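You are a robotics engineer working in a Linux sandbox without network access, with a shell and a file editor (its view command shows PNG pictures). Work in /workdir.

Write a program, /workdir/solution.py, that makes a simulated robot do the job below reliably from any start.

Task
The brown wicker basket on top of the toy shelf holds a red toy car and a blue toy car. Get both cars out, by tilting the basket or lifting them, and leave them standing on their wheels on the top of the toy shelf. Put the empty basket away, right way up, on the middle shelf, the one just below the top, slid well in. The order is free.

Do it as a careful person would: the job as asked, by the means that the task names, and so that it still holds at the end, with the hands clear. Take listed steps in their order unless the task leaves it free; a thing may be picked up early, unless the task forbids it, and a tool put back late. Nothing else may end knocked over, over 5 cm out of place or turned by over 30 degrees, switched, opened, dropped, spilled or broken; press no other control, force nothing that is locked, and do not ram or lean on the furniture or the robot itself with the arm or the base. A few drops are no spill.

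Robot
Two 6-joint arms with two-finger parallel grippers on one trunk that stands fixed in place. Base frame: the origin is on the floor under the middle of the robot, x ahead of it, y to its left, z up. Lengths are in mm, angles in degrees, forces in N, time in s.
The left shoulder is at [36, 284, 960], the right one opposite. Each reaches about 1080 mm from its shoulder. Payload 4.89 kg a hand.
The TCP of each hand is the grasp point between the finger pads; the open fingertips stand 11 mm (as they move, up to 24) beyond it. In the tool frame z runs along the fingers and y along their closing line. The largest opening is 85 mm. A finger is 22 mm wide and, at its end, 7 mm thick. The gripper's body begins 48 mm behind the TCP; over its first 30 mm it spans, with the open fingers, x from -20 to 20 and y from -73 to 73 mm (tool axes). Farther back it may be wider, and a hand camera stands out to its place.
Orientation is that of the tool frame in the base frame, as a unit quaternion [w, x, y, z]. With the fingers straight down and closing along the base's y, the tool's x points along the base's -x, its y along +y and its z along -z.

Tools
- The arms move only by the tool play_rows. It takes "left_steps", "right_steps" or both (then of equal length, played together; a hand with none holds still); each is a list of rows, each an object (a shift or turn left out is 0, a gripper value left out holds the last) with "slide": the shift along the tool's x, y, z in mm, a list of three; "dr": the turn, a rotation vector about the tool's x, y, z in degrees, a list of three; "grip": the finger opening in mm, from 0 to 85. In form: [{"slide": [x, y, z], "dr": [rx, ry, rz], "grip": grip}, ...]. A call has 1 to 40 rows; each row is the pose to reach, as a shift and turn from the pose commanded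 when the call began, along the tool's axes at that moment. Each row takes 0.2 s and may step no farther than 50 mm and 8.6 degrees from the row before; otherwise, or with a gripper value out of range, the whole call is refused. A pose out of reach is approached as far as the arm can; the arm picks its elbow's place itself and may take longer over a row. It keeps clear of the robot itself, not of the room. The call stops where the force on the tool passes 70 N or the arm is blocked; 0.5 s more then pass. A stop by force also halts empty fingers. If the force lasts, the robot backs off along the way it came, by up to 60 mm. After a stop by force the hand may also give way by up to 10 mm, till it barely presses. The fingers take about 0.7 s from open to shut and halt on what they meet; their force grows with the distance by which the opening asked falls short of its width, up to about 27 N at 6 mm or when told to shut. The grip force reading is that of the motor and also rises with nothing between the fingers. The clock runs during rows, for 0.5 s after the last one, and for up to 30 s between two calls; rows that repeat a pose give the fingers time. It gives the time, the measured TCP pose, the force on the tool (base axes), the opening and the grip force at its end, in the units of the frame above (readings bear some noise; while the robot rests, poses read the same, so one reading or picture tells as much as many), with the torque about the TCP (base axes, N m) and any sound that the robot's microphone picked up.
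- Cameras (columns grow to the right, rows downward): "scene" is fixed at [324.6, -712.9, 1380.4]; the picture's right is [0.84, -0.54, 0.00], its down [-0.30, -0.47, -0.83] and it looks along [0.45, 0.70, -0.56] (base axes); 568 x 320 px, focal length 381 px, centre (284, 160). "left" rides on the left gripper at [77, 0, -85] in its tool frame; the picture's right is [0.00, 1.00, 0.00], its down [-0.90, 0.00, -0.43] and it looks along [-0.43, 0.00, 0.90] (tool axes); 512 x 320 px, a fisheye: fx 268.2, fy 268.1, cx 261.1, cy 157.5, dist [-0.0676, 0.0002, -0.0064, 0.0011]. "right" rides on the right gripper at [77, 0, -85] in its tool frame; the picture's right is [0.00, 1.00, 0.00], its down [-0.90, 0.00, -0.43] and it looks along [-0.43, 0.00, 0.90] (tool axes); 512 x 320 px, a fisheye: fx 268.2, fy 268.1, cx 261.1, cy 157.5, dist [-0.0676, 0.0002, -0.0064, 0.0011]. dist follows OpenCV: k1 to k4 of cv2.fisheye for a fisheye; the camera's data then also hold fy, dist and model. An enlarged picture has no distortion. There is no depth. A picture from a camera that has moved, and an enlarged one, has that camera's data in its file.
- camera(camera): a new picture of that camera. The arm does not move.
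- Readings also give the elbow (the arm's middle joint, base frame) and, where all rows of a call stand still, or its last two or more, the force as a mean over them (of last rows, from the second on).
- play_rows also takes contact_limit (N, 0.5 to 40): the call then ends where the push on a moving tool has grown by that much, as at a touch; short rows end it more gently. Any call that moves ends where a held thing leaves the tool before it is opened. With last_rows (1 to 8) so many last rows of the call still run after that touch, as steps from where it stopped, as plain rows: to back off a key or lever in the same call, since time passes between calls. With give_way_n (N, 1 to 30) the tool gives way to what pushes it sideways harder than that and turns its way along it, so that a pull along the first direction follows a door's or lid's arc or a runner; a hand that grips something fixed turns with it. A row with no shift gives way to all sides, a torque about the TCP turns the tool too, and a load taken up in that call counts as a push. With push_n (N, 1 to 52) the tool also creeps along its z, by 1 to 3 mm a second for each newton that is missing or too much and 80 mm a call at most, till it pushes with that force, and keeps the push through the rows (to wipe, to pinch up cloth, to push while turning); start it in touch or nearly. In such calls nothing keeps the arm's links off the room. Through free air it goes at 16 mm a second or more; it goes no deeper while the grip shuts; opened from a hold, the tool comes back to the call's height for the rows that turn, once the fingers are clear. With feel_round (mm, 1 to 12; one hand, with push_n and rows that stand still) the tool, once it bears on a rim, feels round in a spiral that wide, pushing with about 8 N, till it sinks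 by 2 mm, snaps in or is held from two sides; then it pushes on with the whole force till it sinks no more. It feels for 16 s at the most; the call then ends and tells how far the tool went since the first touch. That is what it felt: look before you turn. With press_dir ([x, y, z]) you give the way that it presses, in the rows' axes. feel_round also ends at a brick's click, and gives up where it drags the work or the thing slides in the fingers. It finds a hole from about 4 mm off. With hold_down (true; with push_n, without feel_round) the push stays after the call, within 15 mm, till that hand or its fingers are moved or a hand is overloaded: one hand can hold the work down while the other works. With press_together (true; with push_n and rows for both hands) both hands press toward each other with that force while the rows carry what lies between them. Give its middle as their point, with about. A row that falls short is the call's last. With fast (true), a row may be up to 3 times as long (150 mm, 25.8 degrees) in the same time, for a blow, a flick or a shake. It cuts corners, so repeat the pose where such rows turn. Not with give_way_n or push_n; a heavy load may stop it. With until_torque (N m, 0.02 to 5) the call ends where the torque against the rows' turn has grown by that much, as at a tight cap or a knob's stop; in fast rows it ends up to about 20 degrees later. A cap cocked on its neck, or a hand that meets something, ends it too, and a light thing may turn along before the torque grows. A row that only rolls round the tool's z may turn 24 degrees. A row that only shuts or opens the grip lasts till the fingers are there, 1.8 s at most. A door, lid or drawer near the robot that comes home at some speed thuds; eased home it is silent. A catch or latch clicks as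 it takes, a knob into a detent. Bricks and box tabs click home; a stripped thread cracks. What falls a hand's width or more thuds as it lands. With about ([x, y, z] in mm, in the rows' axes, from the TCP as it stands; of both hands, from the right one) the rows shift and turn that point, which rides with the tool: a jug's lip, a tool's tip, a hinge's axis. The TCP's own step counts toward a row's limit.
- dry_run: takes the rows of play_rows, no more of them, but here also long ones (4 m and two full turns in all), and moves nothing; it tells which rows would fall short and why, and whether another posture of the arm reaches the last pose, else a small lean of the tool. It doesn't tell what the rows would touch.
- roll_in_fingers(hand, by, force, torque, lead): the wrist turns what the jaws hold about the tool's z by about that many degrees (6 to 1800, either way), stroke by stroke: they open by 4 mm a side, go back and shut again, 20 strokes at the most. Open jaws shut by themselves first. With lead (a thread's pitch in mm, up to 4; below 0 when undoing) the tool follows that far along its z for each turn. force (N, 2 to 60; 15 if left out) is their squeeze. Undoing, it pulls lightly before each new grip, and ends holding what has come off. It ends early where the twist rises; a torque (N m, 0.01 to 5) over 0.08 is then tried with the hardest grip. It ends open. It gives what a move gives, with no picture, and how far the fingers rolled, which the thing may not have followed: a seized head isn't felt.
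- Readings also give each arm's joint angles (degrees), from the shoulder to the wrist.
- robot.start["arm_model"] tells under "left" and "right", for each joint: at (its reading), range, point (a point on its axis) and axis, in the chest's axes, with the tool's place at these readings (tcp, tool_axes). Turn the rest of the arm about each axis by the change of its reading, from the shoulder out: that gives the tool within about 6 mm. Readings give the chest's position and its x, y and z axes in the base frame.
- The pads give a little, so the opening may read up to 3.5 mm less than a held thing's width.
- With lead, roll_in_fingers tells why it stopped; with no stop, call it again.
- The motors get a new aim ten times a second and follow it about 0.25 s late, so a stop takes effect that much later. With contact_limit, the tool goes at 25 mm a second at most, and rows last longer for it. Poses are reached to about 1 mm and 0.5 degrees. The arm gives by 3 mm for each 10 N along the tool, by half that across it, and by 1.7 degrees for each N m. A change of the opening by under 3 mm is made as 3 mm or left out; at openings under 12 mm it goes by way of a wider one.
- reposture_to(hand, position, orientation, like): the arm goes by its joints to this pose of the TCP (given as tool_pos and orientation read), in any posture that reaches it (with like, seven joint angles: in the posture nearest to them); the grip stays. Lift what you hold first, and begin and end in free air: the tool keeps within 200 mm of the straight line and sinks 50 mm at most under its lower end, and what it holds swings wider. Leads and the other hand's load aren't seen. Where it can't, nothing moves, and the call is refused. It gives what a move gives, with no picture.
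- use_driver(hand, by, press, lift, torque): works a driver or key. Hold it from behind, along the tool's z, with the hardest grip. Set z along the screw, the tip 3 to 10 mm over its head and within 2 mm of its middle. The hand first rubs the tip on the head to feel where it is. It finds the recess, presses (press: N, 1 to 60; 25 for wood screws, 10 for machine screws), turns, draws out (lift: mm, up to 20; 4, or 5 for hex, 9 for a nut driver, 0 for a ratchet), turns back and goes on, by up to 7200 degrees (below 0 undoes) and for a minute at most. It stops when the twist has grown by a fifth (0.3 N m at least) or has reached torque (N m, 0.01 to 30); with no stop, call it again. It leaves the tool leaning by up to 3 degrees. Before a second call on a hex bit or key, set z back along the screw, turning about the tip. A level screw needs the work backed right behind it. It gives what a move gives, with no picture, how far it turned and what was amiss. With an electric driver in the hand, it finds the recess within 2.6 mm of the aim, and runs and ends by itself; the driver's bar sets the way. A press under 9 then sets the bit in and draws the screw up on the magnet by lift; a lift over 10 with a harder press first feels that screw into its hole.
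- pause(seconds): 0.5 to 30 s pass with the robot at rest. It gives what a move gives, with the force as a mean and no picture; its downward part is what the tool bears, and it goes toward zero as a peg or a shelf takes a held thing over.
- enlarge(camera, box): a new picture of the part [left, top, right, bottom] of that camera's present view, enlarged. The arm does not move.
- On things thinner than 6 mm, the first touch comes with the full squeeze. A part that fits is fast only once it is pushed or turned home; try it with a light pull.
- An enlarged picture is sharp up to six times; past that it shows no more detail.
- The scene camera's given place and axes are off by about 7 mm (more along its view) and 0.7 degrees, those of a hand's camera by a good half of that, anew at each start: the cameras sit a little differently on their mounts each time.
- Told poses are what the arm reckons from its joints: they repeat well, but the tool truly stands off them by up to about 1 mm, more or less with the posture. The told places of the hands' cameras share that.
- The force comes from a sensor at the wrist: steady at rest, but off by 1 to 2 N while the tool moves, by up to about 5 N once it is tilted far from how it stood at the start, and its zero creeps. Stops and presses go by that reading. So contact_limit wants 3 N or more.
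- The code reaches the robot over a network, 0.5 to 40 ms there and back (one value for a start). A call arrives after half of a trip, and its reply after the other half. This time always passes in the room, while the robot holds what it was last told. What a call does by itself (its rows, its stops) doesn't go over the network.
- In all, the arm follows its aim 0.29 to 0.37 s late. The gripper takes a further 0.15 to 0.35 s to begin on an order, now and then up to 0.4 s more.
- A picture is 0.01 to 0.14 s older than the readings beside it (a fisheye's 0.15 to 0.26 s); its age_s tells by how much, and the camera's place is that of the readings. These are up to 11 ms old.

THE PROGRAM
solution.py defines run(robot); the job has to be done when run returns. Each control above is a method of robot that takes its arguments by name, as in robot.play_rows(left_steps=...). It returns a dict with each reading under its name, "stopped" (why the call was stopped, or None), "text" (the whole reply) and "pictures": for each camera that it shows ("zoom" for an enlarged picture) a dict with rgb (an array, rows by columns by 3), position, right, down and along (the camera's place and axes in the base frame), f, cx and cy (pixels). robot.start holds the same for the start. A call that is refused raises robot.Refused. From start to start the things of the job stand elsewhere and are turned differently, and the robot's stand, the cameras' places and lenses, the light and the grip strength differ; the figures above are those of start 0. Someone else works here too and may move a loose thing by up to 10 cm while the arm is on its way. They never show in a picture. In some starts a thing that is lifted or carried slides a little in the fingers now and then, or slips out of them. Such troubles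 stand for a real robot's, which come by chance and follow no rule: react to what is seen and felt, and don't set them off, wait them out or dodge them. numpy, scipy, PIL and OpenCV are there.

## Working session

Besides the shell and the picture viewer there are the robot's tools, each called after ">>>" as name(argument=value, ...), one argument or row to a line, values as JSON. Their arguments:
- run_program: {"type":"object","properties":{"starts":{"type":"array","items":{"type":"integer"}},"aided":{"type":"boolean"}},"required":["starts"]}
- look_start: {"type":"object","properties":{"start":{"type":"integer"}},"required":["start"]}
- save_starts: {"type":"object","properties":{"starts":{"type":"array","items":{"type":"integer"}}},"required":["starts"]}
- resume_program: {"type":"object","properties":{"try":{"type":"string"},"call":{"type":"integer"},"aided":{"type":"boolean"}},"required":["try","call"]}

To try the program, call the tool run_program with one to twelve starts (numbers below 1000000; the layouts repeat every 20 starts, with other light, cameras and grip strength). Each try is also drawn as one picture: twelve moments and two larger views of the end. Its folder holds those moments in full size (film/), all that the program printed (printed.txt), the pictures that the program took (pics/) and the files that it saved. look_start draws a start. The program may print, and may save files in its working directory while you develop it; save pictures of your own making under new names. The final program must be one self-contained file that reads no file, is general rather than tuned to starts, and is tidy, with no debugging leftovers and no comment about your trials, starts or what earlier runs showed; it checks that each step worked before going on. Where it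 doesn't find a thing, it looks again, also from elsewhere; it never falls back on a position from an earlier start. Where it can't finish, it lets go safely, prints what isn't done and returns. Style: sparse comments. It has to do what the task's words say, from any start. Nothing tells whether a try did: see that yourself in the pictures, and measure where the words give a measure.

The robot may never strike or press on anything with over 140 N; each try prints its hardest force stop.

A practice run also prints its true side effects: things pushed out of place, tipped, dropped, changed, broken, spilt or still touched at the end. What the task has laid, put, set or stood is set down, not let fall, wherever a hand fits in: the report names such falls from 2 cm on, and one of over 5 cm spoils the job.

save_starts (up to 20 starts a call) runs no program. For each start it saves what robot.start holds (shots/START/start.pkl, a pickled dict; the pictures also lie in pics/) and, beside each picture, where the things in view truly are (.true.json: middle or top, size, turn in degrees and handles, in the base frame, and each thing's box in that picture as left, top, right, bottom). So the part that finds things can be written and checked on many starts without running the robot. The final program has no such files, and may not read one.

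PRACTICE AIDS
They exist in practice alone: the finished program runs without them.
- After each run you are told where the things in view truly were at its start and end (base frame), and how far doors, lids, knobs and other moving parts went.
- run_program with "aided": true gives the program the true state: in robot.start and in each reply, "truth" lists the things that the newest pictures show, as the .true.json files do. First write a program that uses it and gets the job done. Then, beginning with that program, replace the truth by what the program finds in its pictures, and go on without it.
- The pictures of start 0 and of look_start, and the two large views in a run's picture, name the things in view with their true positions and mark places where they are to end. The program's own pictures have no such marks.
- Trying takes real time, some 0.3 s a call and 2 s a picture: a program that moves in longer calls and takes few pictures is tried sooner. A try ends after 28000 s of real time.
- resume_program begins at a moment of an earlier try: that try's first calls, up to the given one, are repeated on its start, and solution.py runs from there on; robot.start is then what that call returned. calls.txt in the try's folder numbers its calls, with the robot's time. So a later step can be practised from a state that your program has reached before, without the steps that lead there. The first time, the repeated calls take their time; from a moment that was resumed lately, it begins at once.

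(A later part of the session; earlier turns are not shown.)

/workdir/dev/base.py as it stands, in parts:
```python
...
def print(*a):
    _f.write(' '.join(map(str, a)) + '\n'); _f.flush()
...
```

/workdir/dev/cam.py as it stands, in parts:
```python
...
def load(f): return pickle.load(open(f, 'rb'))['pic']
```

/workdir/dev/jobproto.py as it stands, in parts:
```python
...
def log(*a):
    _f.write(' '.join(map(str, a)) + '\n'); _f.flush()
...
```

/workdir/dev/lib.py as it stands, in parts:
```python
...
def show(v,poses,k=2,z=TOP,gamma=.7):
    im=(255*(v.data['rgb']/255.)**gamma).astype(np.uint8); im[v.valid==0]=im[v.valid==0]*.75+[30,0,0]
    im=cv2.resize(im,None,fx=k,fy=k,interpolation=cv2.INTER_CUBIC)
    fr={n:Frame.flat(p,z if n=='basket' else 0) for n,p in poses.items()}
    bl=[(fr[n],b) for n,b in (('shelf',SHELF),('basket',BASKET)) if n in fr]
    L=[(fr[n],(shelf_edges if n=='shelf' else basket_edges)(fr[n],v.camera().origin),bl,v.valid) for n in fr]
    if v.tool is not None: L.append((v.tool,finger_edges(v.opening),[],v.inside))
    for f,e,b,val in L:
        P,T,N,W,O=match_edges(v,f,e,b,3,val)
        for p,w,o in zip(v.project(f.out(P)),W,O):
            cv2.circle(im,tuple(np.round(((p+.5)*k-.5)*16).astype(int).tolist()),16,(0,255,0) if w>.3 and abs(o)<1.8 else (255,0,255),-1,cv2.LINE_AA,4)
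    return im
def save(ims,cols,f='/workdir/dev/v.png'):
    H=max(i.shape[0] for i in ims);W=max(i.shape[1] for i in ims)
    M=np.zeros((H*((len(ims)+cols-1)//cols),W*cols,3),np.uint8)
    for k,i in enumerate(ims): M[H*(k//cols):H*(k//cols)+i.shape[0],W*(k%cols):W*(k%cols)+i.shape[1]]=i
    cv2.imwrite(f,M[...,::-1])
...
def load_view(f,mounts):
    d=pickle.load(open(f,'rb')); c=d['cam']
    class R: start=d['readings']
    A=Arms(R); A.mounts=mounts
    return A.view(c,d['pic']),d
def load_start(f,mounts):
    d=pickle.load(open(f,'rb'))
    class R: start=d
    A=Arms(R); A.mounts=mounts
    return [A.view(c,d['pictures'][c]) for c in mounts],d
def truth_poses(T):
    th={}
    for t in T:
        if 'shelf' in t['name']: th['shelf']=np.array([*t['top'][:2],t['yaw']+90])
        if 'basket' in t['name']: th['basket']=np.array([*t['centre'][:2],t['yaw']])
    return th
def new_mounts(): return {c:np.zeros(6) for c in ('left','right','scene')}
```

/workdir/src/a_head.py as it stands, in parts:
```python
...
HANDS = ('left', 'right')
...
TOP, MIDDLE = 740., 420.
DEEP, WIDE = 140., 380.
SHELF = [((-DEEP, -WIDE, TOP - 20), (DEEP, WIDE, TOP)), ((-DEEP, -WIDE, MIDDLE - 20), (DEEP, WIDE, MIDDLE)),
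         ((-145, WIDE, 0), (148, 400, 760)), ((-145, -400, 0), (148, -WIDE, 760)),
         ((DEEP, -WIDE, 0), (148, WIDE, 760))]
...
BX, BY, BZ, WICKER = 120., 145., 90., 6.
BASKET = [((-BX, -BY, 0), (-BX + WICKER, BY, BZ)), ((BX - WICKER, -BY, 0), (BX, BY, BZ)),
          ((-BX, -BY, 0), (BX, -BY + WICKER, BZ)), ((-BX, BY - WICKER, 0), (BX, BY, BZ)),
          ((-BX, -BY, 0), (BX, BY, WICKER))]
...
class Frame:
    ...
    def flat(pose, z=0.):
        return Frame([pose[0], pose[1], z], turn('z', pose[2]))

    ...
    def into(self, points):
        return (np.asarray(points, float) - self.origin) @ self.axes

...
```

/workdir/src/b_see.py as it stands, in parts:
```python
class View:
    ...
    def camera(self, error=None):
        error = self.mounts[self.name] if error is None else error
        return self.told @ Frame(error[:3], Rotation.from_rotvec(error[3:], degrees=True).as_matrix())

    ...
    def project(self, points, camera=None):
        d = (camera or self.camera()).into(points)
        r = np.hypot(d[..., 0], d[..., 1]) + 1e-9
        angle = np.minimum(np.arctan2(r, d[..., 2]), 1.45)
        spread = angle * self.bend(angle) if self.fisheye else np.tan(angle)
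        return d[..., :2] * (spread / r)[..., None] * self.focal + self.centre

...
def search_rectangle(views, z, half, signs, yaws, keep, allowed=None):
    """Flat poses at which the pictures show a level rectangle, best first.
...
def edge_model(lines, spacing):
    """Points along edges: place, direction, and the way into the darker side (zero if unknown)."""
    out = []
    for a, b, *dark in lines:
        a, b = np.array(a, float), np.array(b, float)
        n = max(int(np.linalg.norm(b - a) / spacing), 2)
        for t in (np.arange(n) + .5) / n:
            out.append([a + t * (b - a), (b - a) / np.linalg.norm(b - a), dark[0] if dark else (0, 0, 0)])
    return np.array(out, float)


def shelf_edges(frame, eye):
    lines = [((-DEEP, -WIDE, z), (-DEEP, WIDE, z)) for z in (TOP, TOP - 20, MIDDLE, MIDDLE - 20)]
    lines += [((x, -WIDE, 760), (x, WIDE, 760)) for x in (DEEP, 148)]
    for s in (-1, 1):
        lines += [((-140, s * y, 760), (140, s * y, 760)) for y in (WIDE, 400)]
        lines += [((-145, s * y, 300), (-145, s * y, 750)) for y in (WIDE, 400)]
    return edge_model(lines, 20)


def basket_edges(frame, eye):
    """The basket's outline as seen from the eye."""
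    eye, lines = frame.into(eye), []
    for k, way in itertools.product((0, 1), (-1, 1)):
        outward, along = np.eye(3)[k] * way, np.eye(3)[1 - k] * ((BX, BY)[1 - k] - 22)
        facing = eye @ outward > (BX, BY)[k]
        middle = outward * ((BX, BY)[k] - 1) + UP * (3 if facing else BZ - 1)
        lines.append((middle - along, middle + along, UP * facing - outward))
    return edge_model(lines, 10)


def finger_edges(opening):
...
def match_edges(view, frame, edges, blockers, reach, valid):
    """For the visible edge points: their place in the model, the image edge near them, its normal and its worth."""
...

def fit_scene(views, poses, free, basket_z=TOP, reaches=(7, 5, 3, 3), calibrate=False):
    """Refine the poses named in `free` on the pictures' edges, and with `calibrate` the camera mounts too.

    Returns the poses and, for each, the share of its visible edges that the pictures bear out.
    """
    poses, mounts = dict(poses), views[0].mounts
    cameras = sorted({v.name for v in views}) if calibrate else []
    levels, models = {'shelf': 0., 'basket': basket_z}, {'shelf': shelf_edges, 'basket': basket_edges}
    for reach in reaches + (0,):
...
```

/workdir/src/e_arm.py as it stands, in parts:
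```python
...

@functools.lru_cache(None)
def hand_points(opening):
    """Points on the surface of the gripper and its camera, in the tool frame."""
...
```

View /workdir/dev/v.png

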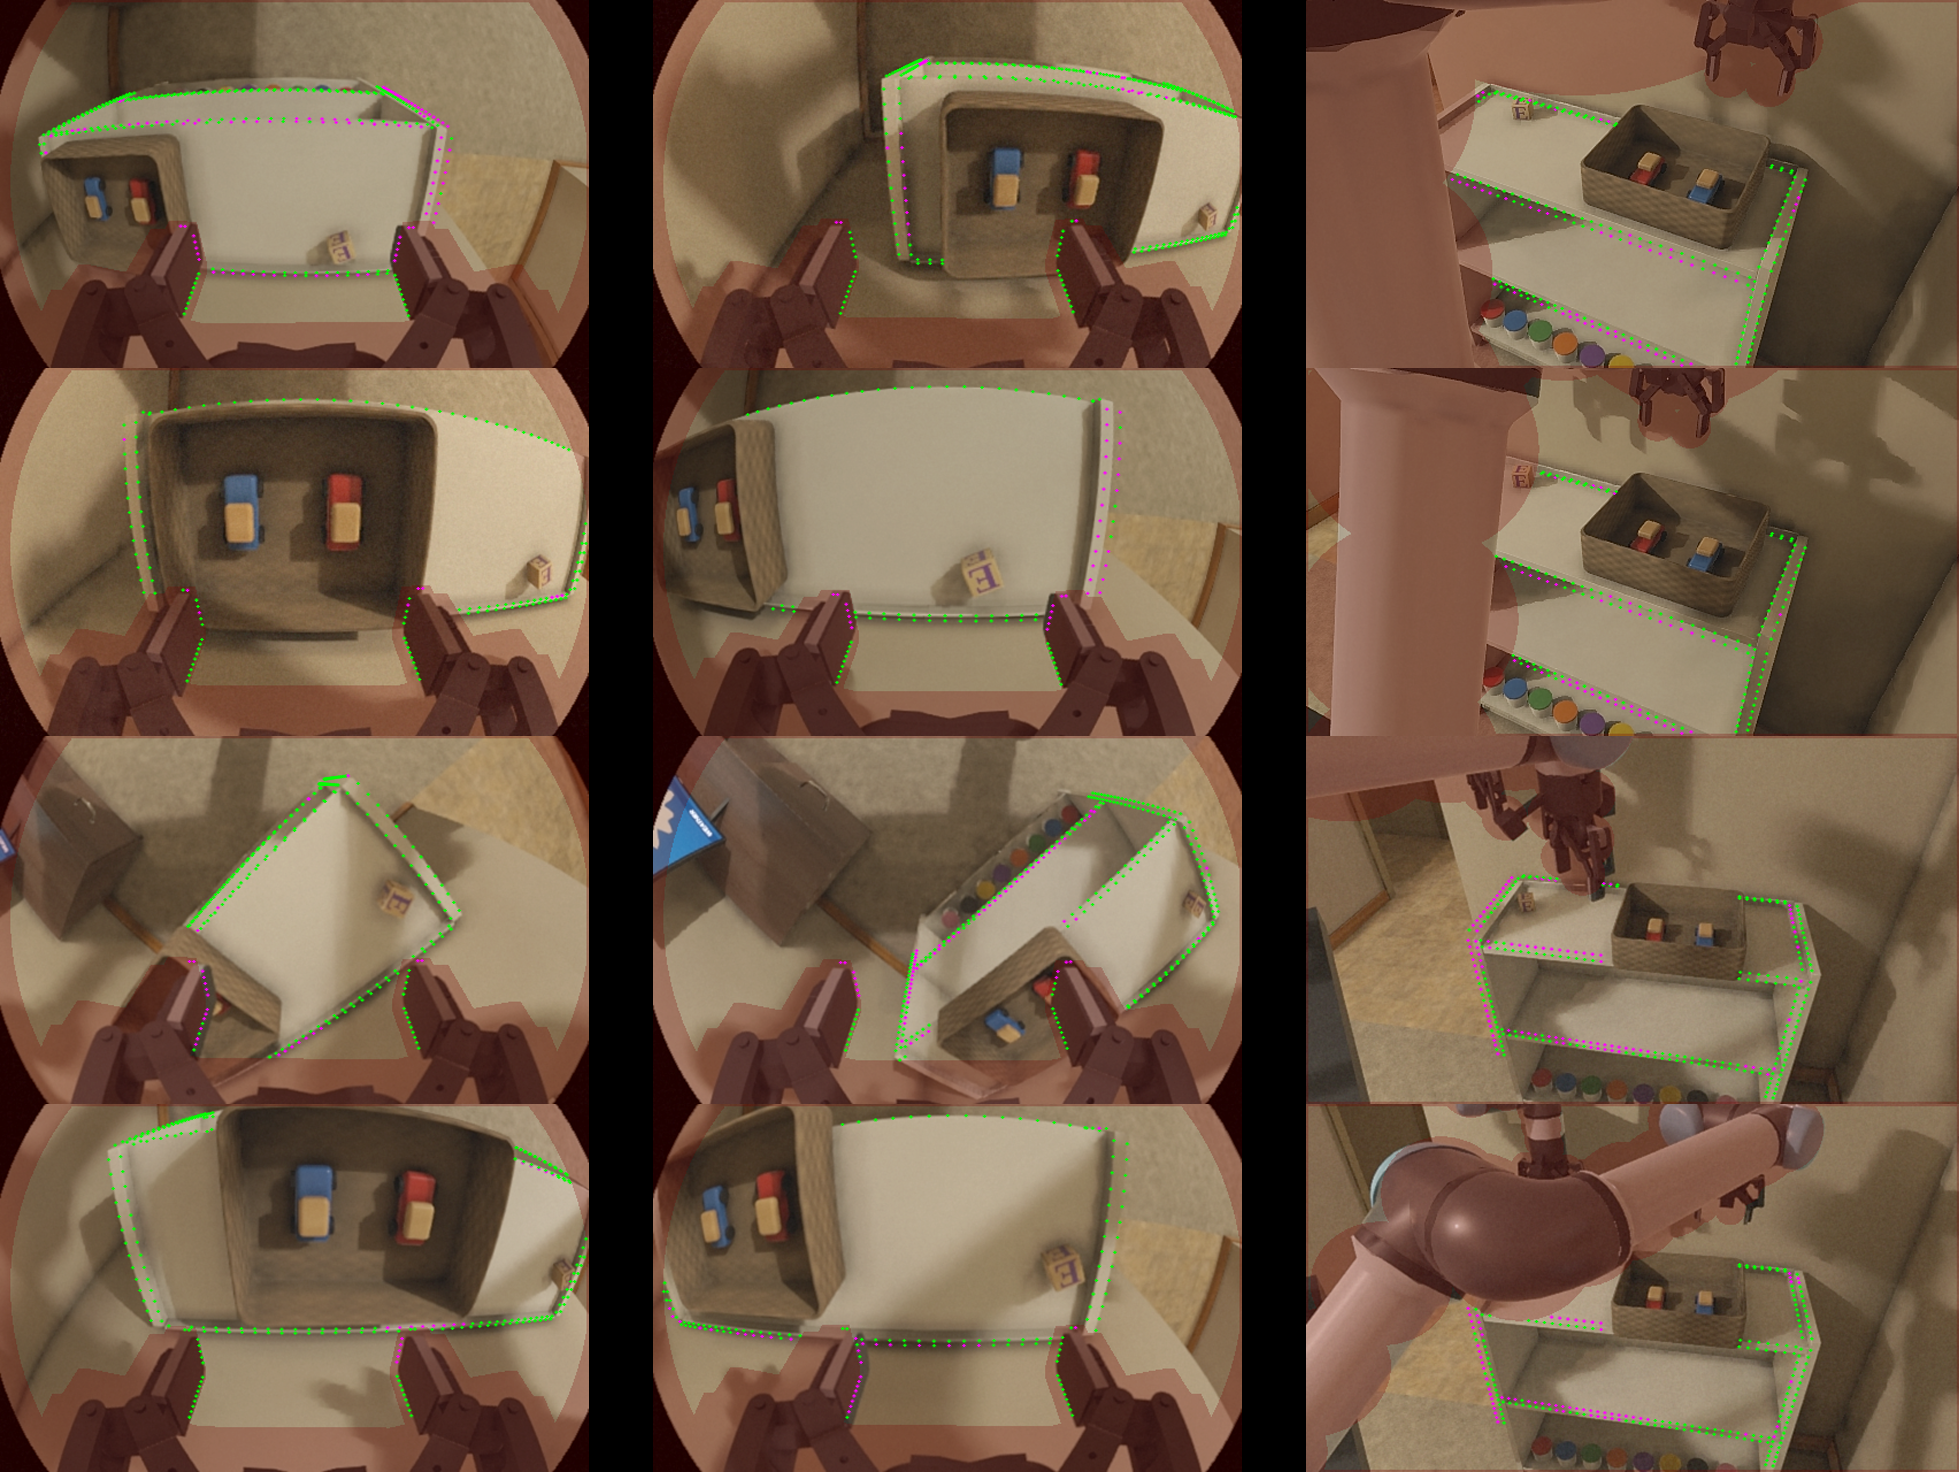

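```bash
cd /workdir; python3 - <<'E'
p='/workdir/src/b_see.py'; s=open(p).read()
i=s.index("def fit_scene(")
s=s[:i]+'''def match_scene(views, poses, name, reach, level):
    frames = {k: Frame.flat(pose, level * (k == 'basket')) for k, pose in poses.items()}
    blockers = [(frames['shelf'], SHELF)]
    if name == 'shelf' and 'basket' in frames:
        blockers.append((frames['basket'], BASKET))
    model = shelf_edges if name == 'shelf' else basket_edges
    return [match_edges(v, frames[name], model(frames[name].into(v.camera().origin)), blockers, reach, v.valid) for v in views]


def support(views, poses, name, level=TOP):
    """The share of a thing's visible edges that the pictures bear out."""
    matches = match_scene(views, poses, name, 3, level)
    worth, offset = (np.concatenate([m[i] for m in matches]) for i in (3, 4))
    return float((worth / (1 + (offset / 2) ** 4)).sum() / (len(worth) + 15))


def fit_scene(views, poses, free, level=TOP, reaches=(7, 4, 3), calibrate=False):
    """Refine the poses named in `free` on the pictures' edges, and with `calibrate` the cameras' mounts too."""
    poses, mounts = dict(poses), views[0].mounts
    cameras = sorted({v.name for v in views}) if calibrate else []

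    def unpack(x):
        return dict(zip(free, x[:3 * len(free)].reshape(-1, 3))), dict(zip(cameras, x[3 * len(free):].reshape(-1, 6)))

    def misfit(change):
        now, errors = unpack(start + change)
        out = [change[:3 * len(free)] / 40] + [e / [3, 3, 3, .35, .35, .35] for e in errors.values()]
        for view, name, (points, targets, normals, worth, _) in matches:
            frame = view.tool if name == 'tool' else Frame.flat(now[name], level * (name == 'basket'))
            miss = ((view.project(frame.out(points), view.camera(errors.get(view.name))) - targets) * normals).sum(1)
            out.append(.6 * np.sign(miss) * np.sqrt(worth * np.log1p((4 * miss / reach) ** 2)))
        return np.concatenate(out)

    for reach in reaches:
        matches = [(v, name, m) for name in free for v, m in zip(views, match_scene(views, poses, name, reach, level))]
        matches += [(v, 'tool', match_edges(v, v.tool, finger_edges(v.opening), [], reach, v.inside)) for v in views if calibrate]
        start = np.concatenate([poses[name] for name in free] + [mounts[c] for c in cameras])
        now, errors = unpack(start + least_squares(misfit, 0 * start, max_nfev=6).x)
        poses.update(now)
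        mounts.update(errors)
    return poses
'''
s=s.replace("def shelf_edges(frame, eye):","@functools.lru_cache(None)\ndef shelf_edges():")
s=s.replace("def basket_edges(frame, eye):","def basket_edges(eye):").replace("    eye, lines = frame.into(eye), []\n","    lines = []\n")
s=s.replace('''    model = shelf_edges if name == 'shelf' else basket_edges
    return [match_edges(v, frames[name], model(frames[name].into(v.camera().origin)), blockers, reach, v.valid) for v in views]
''','''    models = [shelf_edges() if name == 'shelf' else basket_edges(frames[name].into(v.camera().origin)) for v in views]
    return [match_edges(v, frames[name], model, blockers, reach, v.valid) for v, model in zip(views, models)]
''')
s=s.replace('''    out = []
    for a, b, *dark in lines:
        a, b = np.array(a, float), np.array(b, float)
        n = max(int(np.linalg.norm(b - a) / spacing), 2)
        for t in (np.arange(n) + .5) / n:
            out.append([a + t * (b - a), (b - a) / np.linalg.norm(b - a), dark[0] if dark else (0, 0, 0)])
    return np.array(out, float)
''','''    out = []
    for a, b, *dark in lines:
        length = np.linalg.norm(np.subtract(b, a))
        n, along = max(int(length / spacing), 2), np.subtract(b, a) / length
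        places = a + np.outer((np.arange(n) + .5) / n * length, along)
        out.append(np.stack(np.broadcast_arrays(places, along, dark[0] if dark else 0.), 1))
    return np.concatenate(out)
''')
open(p,'w').write(s)
p='/workdir/dev/lib.py'; s=open(p).read()
s=s.replace("L=[(fr[n],(shelf_edges if n=='shelf' else basket_edges)(fr[n],v.camera().origin),bl,v.valid) for n in fr]","L=[(fr[n],shelf_edges() if n=='shelf' else basket_edges(fr[n].into(v.camera().origin)),bl if n=='shelf' else bl[:1],v.valid) for n in fr]")
open(p,'w').write(s)
E
cat > src/c_find.py <<'E'


def best_fit(views, poses, name, guesses, spans, level=TOP):
    """The best supported pose near the guesses. Parallel edges make false fits, so it is also tried shifted."""
    def rated(pose):
        return support(views, {**poses, name: pose}, name, level), pose

    def best(candidates, n):
        return [pose for _, pose in sorted(map(rated, candidates), key=lambda r: -r[0])[:n]]

    def refined(candidates):
        return best([fit_scene(views, {**poses, name: pose}, [name], level)[name] for pose in candidates], 1)[0]

    pose = refined(guesses)
    for axis in (1, 0, 1):
        shifts = np.outer(np.arange(-spans[axis], spans[axis] + 1, 4), np.eye(3)[axis])
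        pose = refined([pose] + best([np.r_[p[:2], pose[2]] for p in Frame.flat(pose).out(shifts)], 3))
    return rated(pose)[::-1]


def find_shelf(views):
    guesses = search_rectangle(views, 752, (143, 398), (1, 0, 0, 0), np.arange(-75, 76, 2.5), 6)
    return best_fit([v for v in views if v.name in HANDS], {}, 'shelf', guesses, (48, 100))


def find_basket(views, shelf):
    def allowed(points):
        return (abs(Frame.flat(shelf).into(points)[..., :2] + [55, 0]) < [95, WIDE - BX + 10]).all(-1)

    guesses = search_rectangle(views, TOP + BZ, (BX, BY), (0, 0, -1, -1), shelf[2] + np.arange(-48, 49, 4), 8, allowed)
    return best_fit(views, {'shelf': shelf}, 'basket', guesses, (28, 28))
E
cat > dev/t13.py <<'E'
exec(open('dev/lib.py').read())
for run in sorted(glob.glob('runs/012_*')):
    t=time.time()
    m=new_mounts(); V,d=load_start(f'{run}/start.pkl',m); th=truth_poses(d['truth'])
    W=[load_view(f,m) for f in sorted(glob.glob(f'{run}/v*.pkl'))]
    O=[w for w,dd in W if dd['tag']=='over'][:2]
    fit_scene(V[:2],{},[],reaches=(16,12,8,4),calibrate=True); m1={k:m[k].copy() for k in HANDS}
    sh0,a0=find_shelf(V)
    V=V[:2]
    fit_scene(V+O,{},[],reaches=(16,12,8,4),calibrate=True)
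    sh,a=best_fit(V+O,{},'shelf',[sh0],(48,100))
    sh=fit_scene(V+O,{'shelf':sh},['shelf'],calibrate=True)['shelf']
    b,c=find_basket(O,sh)
    p=fit_scene(V+O,{'shelf':sh,'basket':b},['shelf','basket'],calibrate=True,reaches=(4,3,3))
    b2,c2=find_basket([w for w,dd in W if dd['tag']=='over2'],p['shelf'])
    out=[]
    for tag in ('bhover','bdeep'):
        vs=[w for w,dd in W if dd['tag']==tag]
        q=fit_scene(vs,p,['basket'],reaches=(10,6,4)); out+=[q['basket']-th['basket'],'%.2f'%support(vs,q,'basket')]
    print(run[9:],sh0-th['shelf'],'%.2f'%a0,sh-th['shelf'],'%.2f'%a,b-th['basket'],'%.2f'%c,'|',p['shelf']-th['shelf'],p['basket']-th['basket'],'|',b2-th['basket'],'%.2f'%c2,'|',*out,round(time.time()-t))
    print('     ',m1['left'],m['left'],m1['right'],m['right'])
    pickle.dump((m,p),open(f'{run}/cal.pk','wb'))
E
python3 dev/t13.py
```

```text
start0 [-2.  -5.4 -0.3] 0.67 [-1.5 -0.7  0.1] 0.67 [16.6 14.8 -0.1] 0.67 | [-0.7 -0.9  0.2] [17.2 15.7 -0.1] | [1.6 2.4 0. ] 0.65 | [ 9.   9.1 -0.1] 0.64 [11.8 18.4 -0.1] 0.34 6
      [-3.8  0.3  1.9  0.  -0.2 -0.1] [-4.9  1.1  1.5  0.1  0.3 -0.6] [ 2.1 -3.6 -1.5  0.1  0.  -0.1] [ 3.8 -4.3 -2.6 -0.1 -0.2  0.2]
start1 [-0.8  2.2  0.3] 0.66 [-0.8  0.   0.2] 0.68 [4.6 3.6 0.5] 0.75 | [-0.6 -0.   0.4] [4.4 3.3 0.5] | [2.4 3.5 0.5] 0.62 | [1.6 4.  1.1] 0.56 [ 5.8 -0.4  2.3] 0.17 6
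      [ 0.1  2.9  4.2 -0.   0.   0.1] [ 0.8  3.9  3.4  0.1 -0.4 -0. ] [ 4.  -1.5  0.7  0.   0.1 -0. ] [ 3.7 -0.6  0.6 -0.2 -0.2 -0.2]
start11 [-1.  -2.3 -0.4] 0.70 [-2.1  0.5  0.2] 0.70 [8.  8.2 0.4] 0.65 | [-0.7  0.7  0.5] [7.7 9.3 0.4] | [1.3 3.  0.2] 0.77 | [3.9 5.  0.5] 0.63 [6.2 8.2 0.2] 0.46 6
      [ 3.   4.7 -1.9 -0.1  0.1 -0.1] [ 2.5  6.2 -4.5 -0.   0.2 -0.4] [ 0.7 -0.7 -4.1 -0.   0.   0.1] [-0.6 -0.7 -4.5  0.   0.4 -0.2]
start15 [-3.  -0.4  0.2] 0.78 [-0.6 -0.   0. ] 0.78 [13.8 -0.6 -0.6] 0.69 | [-0.9 -0.  -0.1] [13.2 -0.7 -0.4] | [ 3.6 -0.   0.1] 0.73 | [9.8 0.3 0.1] 0.62 [11.5 -4.3 -0.2] 0.31 6
      [ 3.7  0.9 -3.9 -0.   0.1 -0. ] [ 4.   0.9 -4.3 -0.2  0.1  0.3] [-1.6  2.6  0.5 -0.  -0.   0.2] [-0.5  2.   1.4 -0.3 -0.2  0.6]
start16 [-6.6 -8.3 -0.8] 0.64 [-2.  -0.1  0. ] 0.60 [5.2 5.7 0.7] 0.69 | [-1.3  0.1  0.2] [4.5 4.5 0.3] | [3.2 3.9 0.4] 0.65 | [1.6 3.  0.2] 0.73 [-1.2  4.6  0.5] 0.33 7
      [-0.2 -2.7 -2.1  0.   0.1  0.2] [-1.1 -2.6 -3.1 -0.1  0.5  0.3] [-2.1  6.3 -0.7 -0.2 -0.1 -0.1] [-2.5  7.4 -3.9 -0.6  0.2  0.1]
start21 [5.7 3.1 0.1] 0.69 [-1.6 -0.2  0. ] 0.72 [3.4 4.6 0.1] 0.81 | [-0.9  0.3  0.1] [3.3 4.8 0.1] | [5.3 8.1 0.1] 0.73 | [ 5.6 -1.4  0.5] 0.66 [ 2.5  4.9 -0.1] 0.25 6
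      [ 0.4 -3.3  2.3  0.1  0.   0. ] [-0.7 -3.4  1.9  0.2  0.5  0. ] [-1.9 -1.   6.4  0.1 -0.1  0.1] [-1.8 -0.9  7.7  0.4 -0.5 -0.5]
start29 [ 0.1  1.9 -0.2] 0.67 [ 0.2 -0.7 -0. ] 0.67 [14.7 -0.7 -0.5] 0.74 | [ 0.4 -0.3 -0. ] [14.4 -0.7 -0.6] | [14.6 -1.  -0. ] 0.74 | [ 7.1 -0.2 -0.6] 0.50 [17.7  0.7  0.5] 0.12 7
      [-4.2 -0.2  9.1  0.1 -0.1  0.1] [-4.7 -0.9  9.1 -0.3  0.1  0.2] [-6.3  2.6  1.1 -0.  -0.2  0.1] [-5.3  2.9  0.3  0.  -0.7 -0.1]
start3 [2.2 0.4 0.1] 0.76 [-0.6 -0.3  0. ] 0.74 [12.8 -0.9 -0.1] 0.76 | [-0.8 -0.3 -0.1] [12.6 -0.9 -0.1] | [13.1  0.6 -0. ] 0.76 | [6.5 1.2 0.1] 0.54 [11.   0.6 -1. ] 0.09 7
      [ 2.2  1.  -0.1 -0.   0.1 -0.1] [ 3.2  1.9 -1.   0.2 -0.2  0. ] [-3.5 -0.1  1.   0.  -0.1 -0. ] [-3.7 -2.5  7.1  0.2 -0.2 -0.3]
start36 [-4.4 -5.3 -0.5] 0.67 [-3.9 -3.7 -0.4] 0.65 [7.2 6.6 0.4] 0.67 | [-3.  -2.5 -0.1] [ 5.5  5.9 -0. ] | [5.1 3.4 0.6] 0.64 | [2.9 4.3 0.2] 0.70 [-8.5 17.6  0.3] 0.32 7
      [-4.4 -1.7 -5.7 -0.  -0.1  0.1] [-4.  -0.4 -9.5 -0.1 -0.3  0.1] [-0.4  0.3 -2.7 -0.   0.1  0.1] [-2.   0.6 -3.6 -0.2  0.6 -0.1]
start38 [-0.  -1.4  0.2] 0.69 [-0.4 -1.   0.2] 0.67 [16.  12.4  0.1] 0.68 | [-0.6 -1.1  0.1] [15.5 12.5 -0.1] | [2.7 2.8 0.3] 0.68 | [6.4 6.5 0.1] 0.70 [31.9 -8.5  2.2] 0.16 6
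      [ 0.5 -0.6 -2.6  0.   0.1  0.1] [ 0.4 -0.1 -3.2  0.   0.2  0.2] [-0.9  1.  -1.9 -0.  -0.1 -0.1] [ 0.2  0.1 -2.4 -0.2 -0.4 -0.2]
start7 [  0.3 -18.   -0. ] 0.73 [  0.3 -19.7  -0.2] 0.71 [13.8  0.9 -0.5] 0.66 | [ -0.1 -17.5  -0.2] [13.8 -1.9 -0.6] | [ 13.5 -16.    0. ] 0.64 | [ 9.2 -0.2 -0.2] 0.59 [11.4 -9.5 -0.5] 0.34 6
      [ 1.7  0.5 -5.7 -0.   0.1 -0. ] [ 1.2  2.6 -9.3  0.2  0.2 -0.1] [-1.6  1.3 -0.1 -0.  -0.1 -0. ] [-0.9  1.1  0.8  0.1 -0.4  0.2]
start9 [-0.7 -0.7  0.1] 0.71 [0.3 0.1 0.1] 0.71 [15.4 -0.1 -0.2] 0.69 | [0.2 0.7 0.1] [15.3  0.1 -0.1] | [12.8  1.7  0.2] 0.74 | [15.5  0.7 -0.1] 0.42 [19.2  0.3  1.3] 0.13 6
      [-1.2 -0.8  0.6  0.   0.   0.2] [-1.2 -0.9  0.2 -0.   0.1  0.4] [-3.1  3.5  3.3 -0.  -0.1  0.1] [-2.8  5.5 -1.6 -0.4 -0.3 -0.1]
```

```bash
cd /workdir; cat > dev/t14.py <<'E'
exec(open('dev/lib.py').read())
import sys
ims=[]
for run in sys.argv[1:]:
    run='runs/012_start'+run
    m,p=pickle.load(open(f'{run}/cal.pk','rb')); V,d=load_start(f'{run}/start.pkl',m); th=truth_poses(d['truth'])
    W=[load_view(f,m) for f in sorted(glob.glob(f'{run}/v*.pkl'))]
    O=[w for w,dd in W if dd['tag']=='over'][:2]
    print(support(O,th,'basket'),support(O,p,'basket'))
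    ims+=[show(O[0],p,2,gamma=.8)[:480,150:900],show(O[0],th,2,gamma=.8)[:480,150:900],show(O[1],th,2,gamma=.8)[:480,:400]]
save(ims,3)
E
python3 dev/t14.py 7 9 0
```

```text
0.5315514640842193 0.6810187278602666
0.5475175052228445 0.7014808367622278
0.6145225374692418 0.674141513275099
```

View /workdir/dev/v.png

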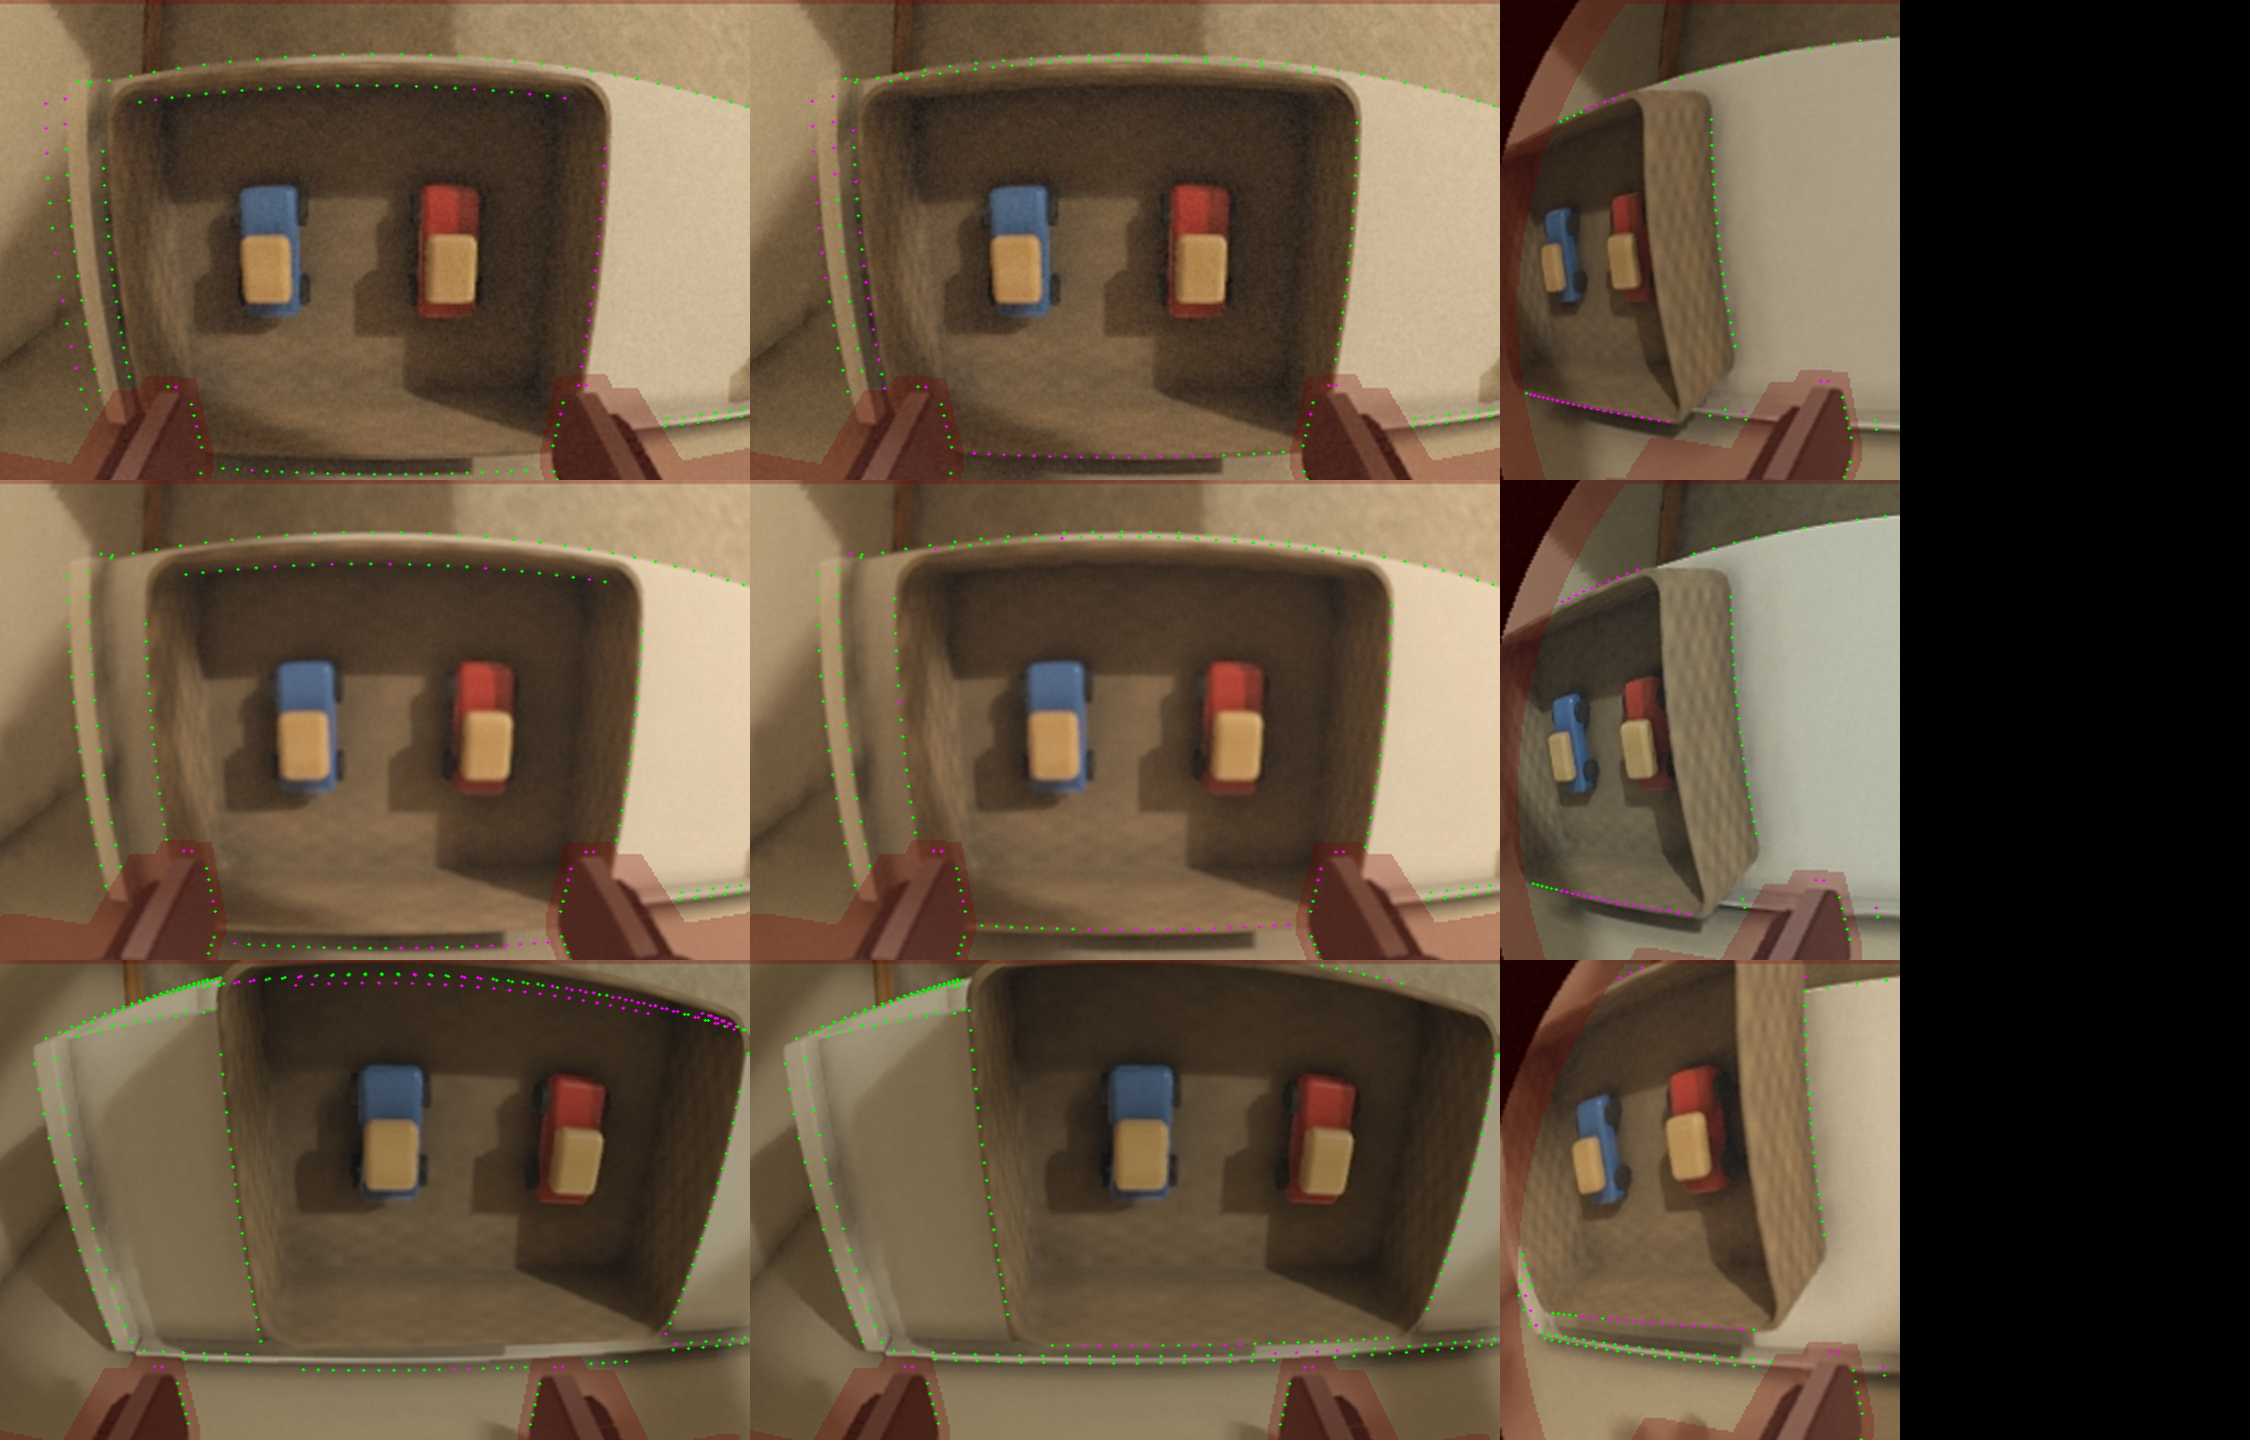

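```bash
cd /workdir; cat > dev/t15.py <<'E'
exec(open('dev/lib.py').read())
ims=[]
for run in sorted(glob.glob('runs/012_*')):
    for k in (0,):
        d=pickle.load(open(f'{run}/v0{k}.pkl','rb')); rgb=cv2.GaussianBlur(d['pic']['rgb'].astype(np.float32),(0,0),.8)
        L=np.log(rgb+6); f=L[...,0]-L[...,2]; f=(f-np.percentile(f[20:220,100:420],8))/.5
        ims.append(np.hstack([d['pic']['rgb'][:250,70:440],np.repeat((np.clip(f+.1,0,1)*255).astype(np.uint8)[:250,70:440,None],3,2)]))
save(ims,2)
E
python3 dev/t15.py
```

```text
(no output)
```

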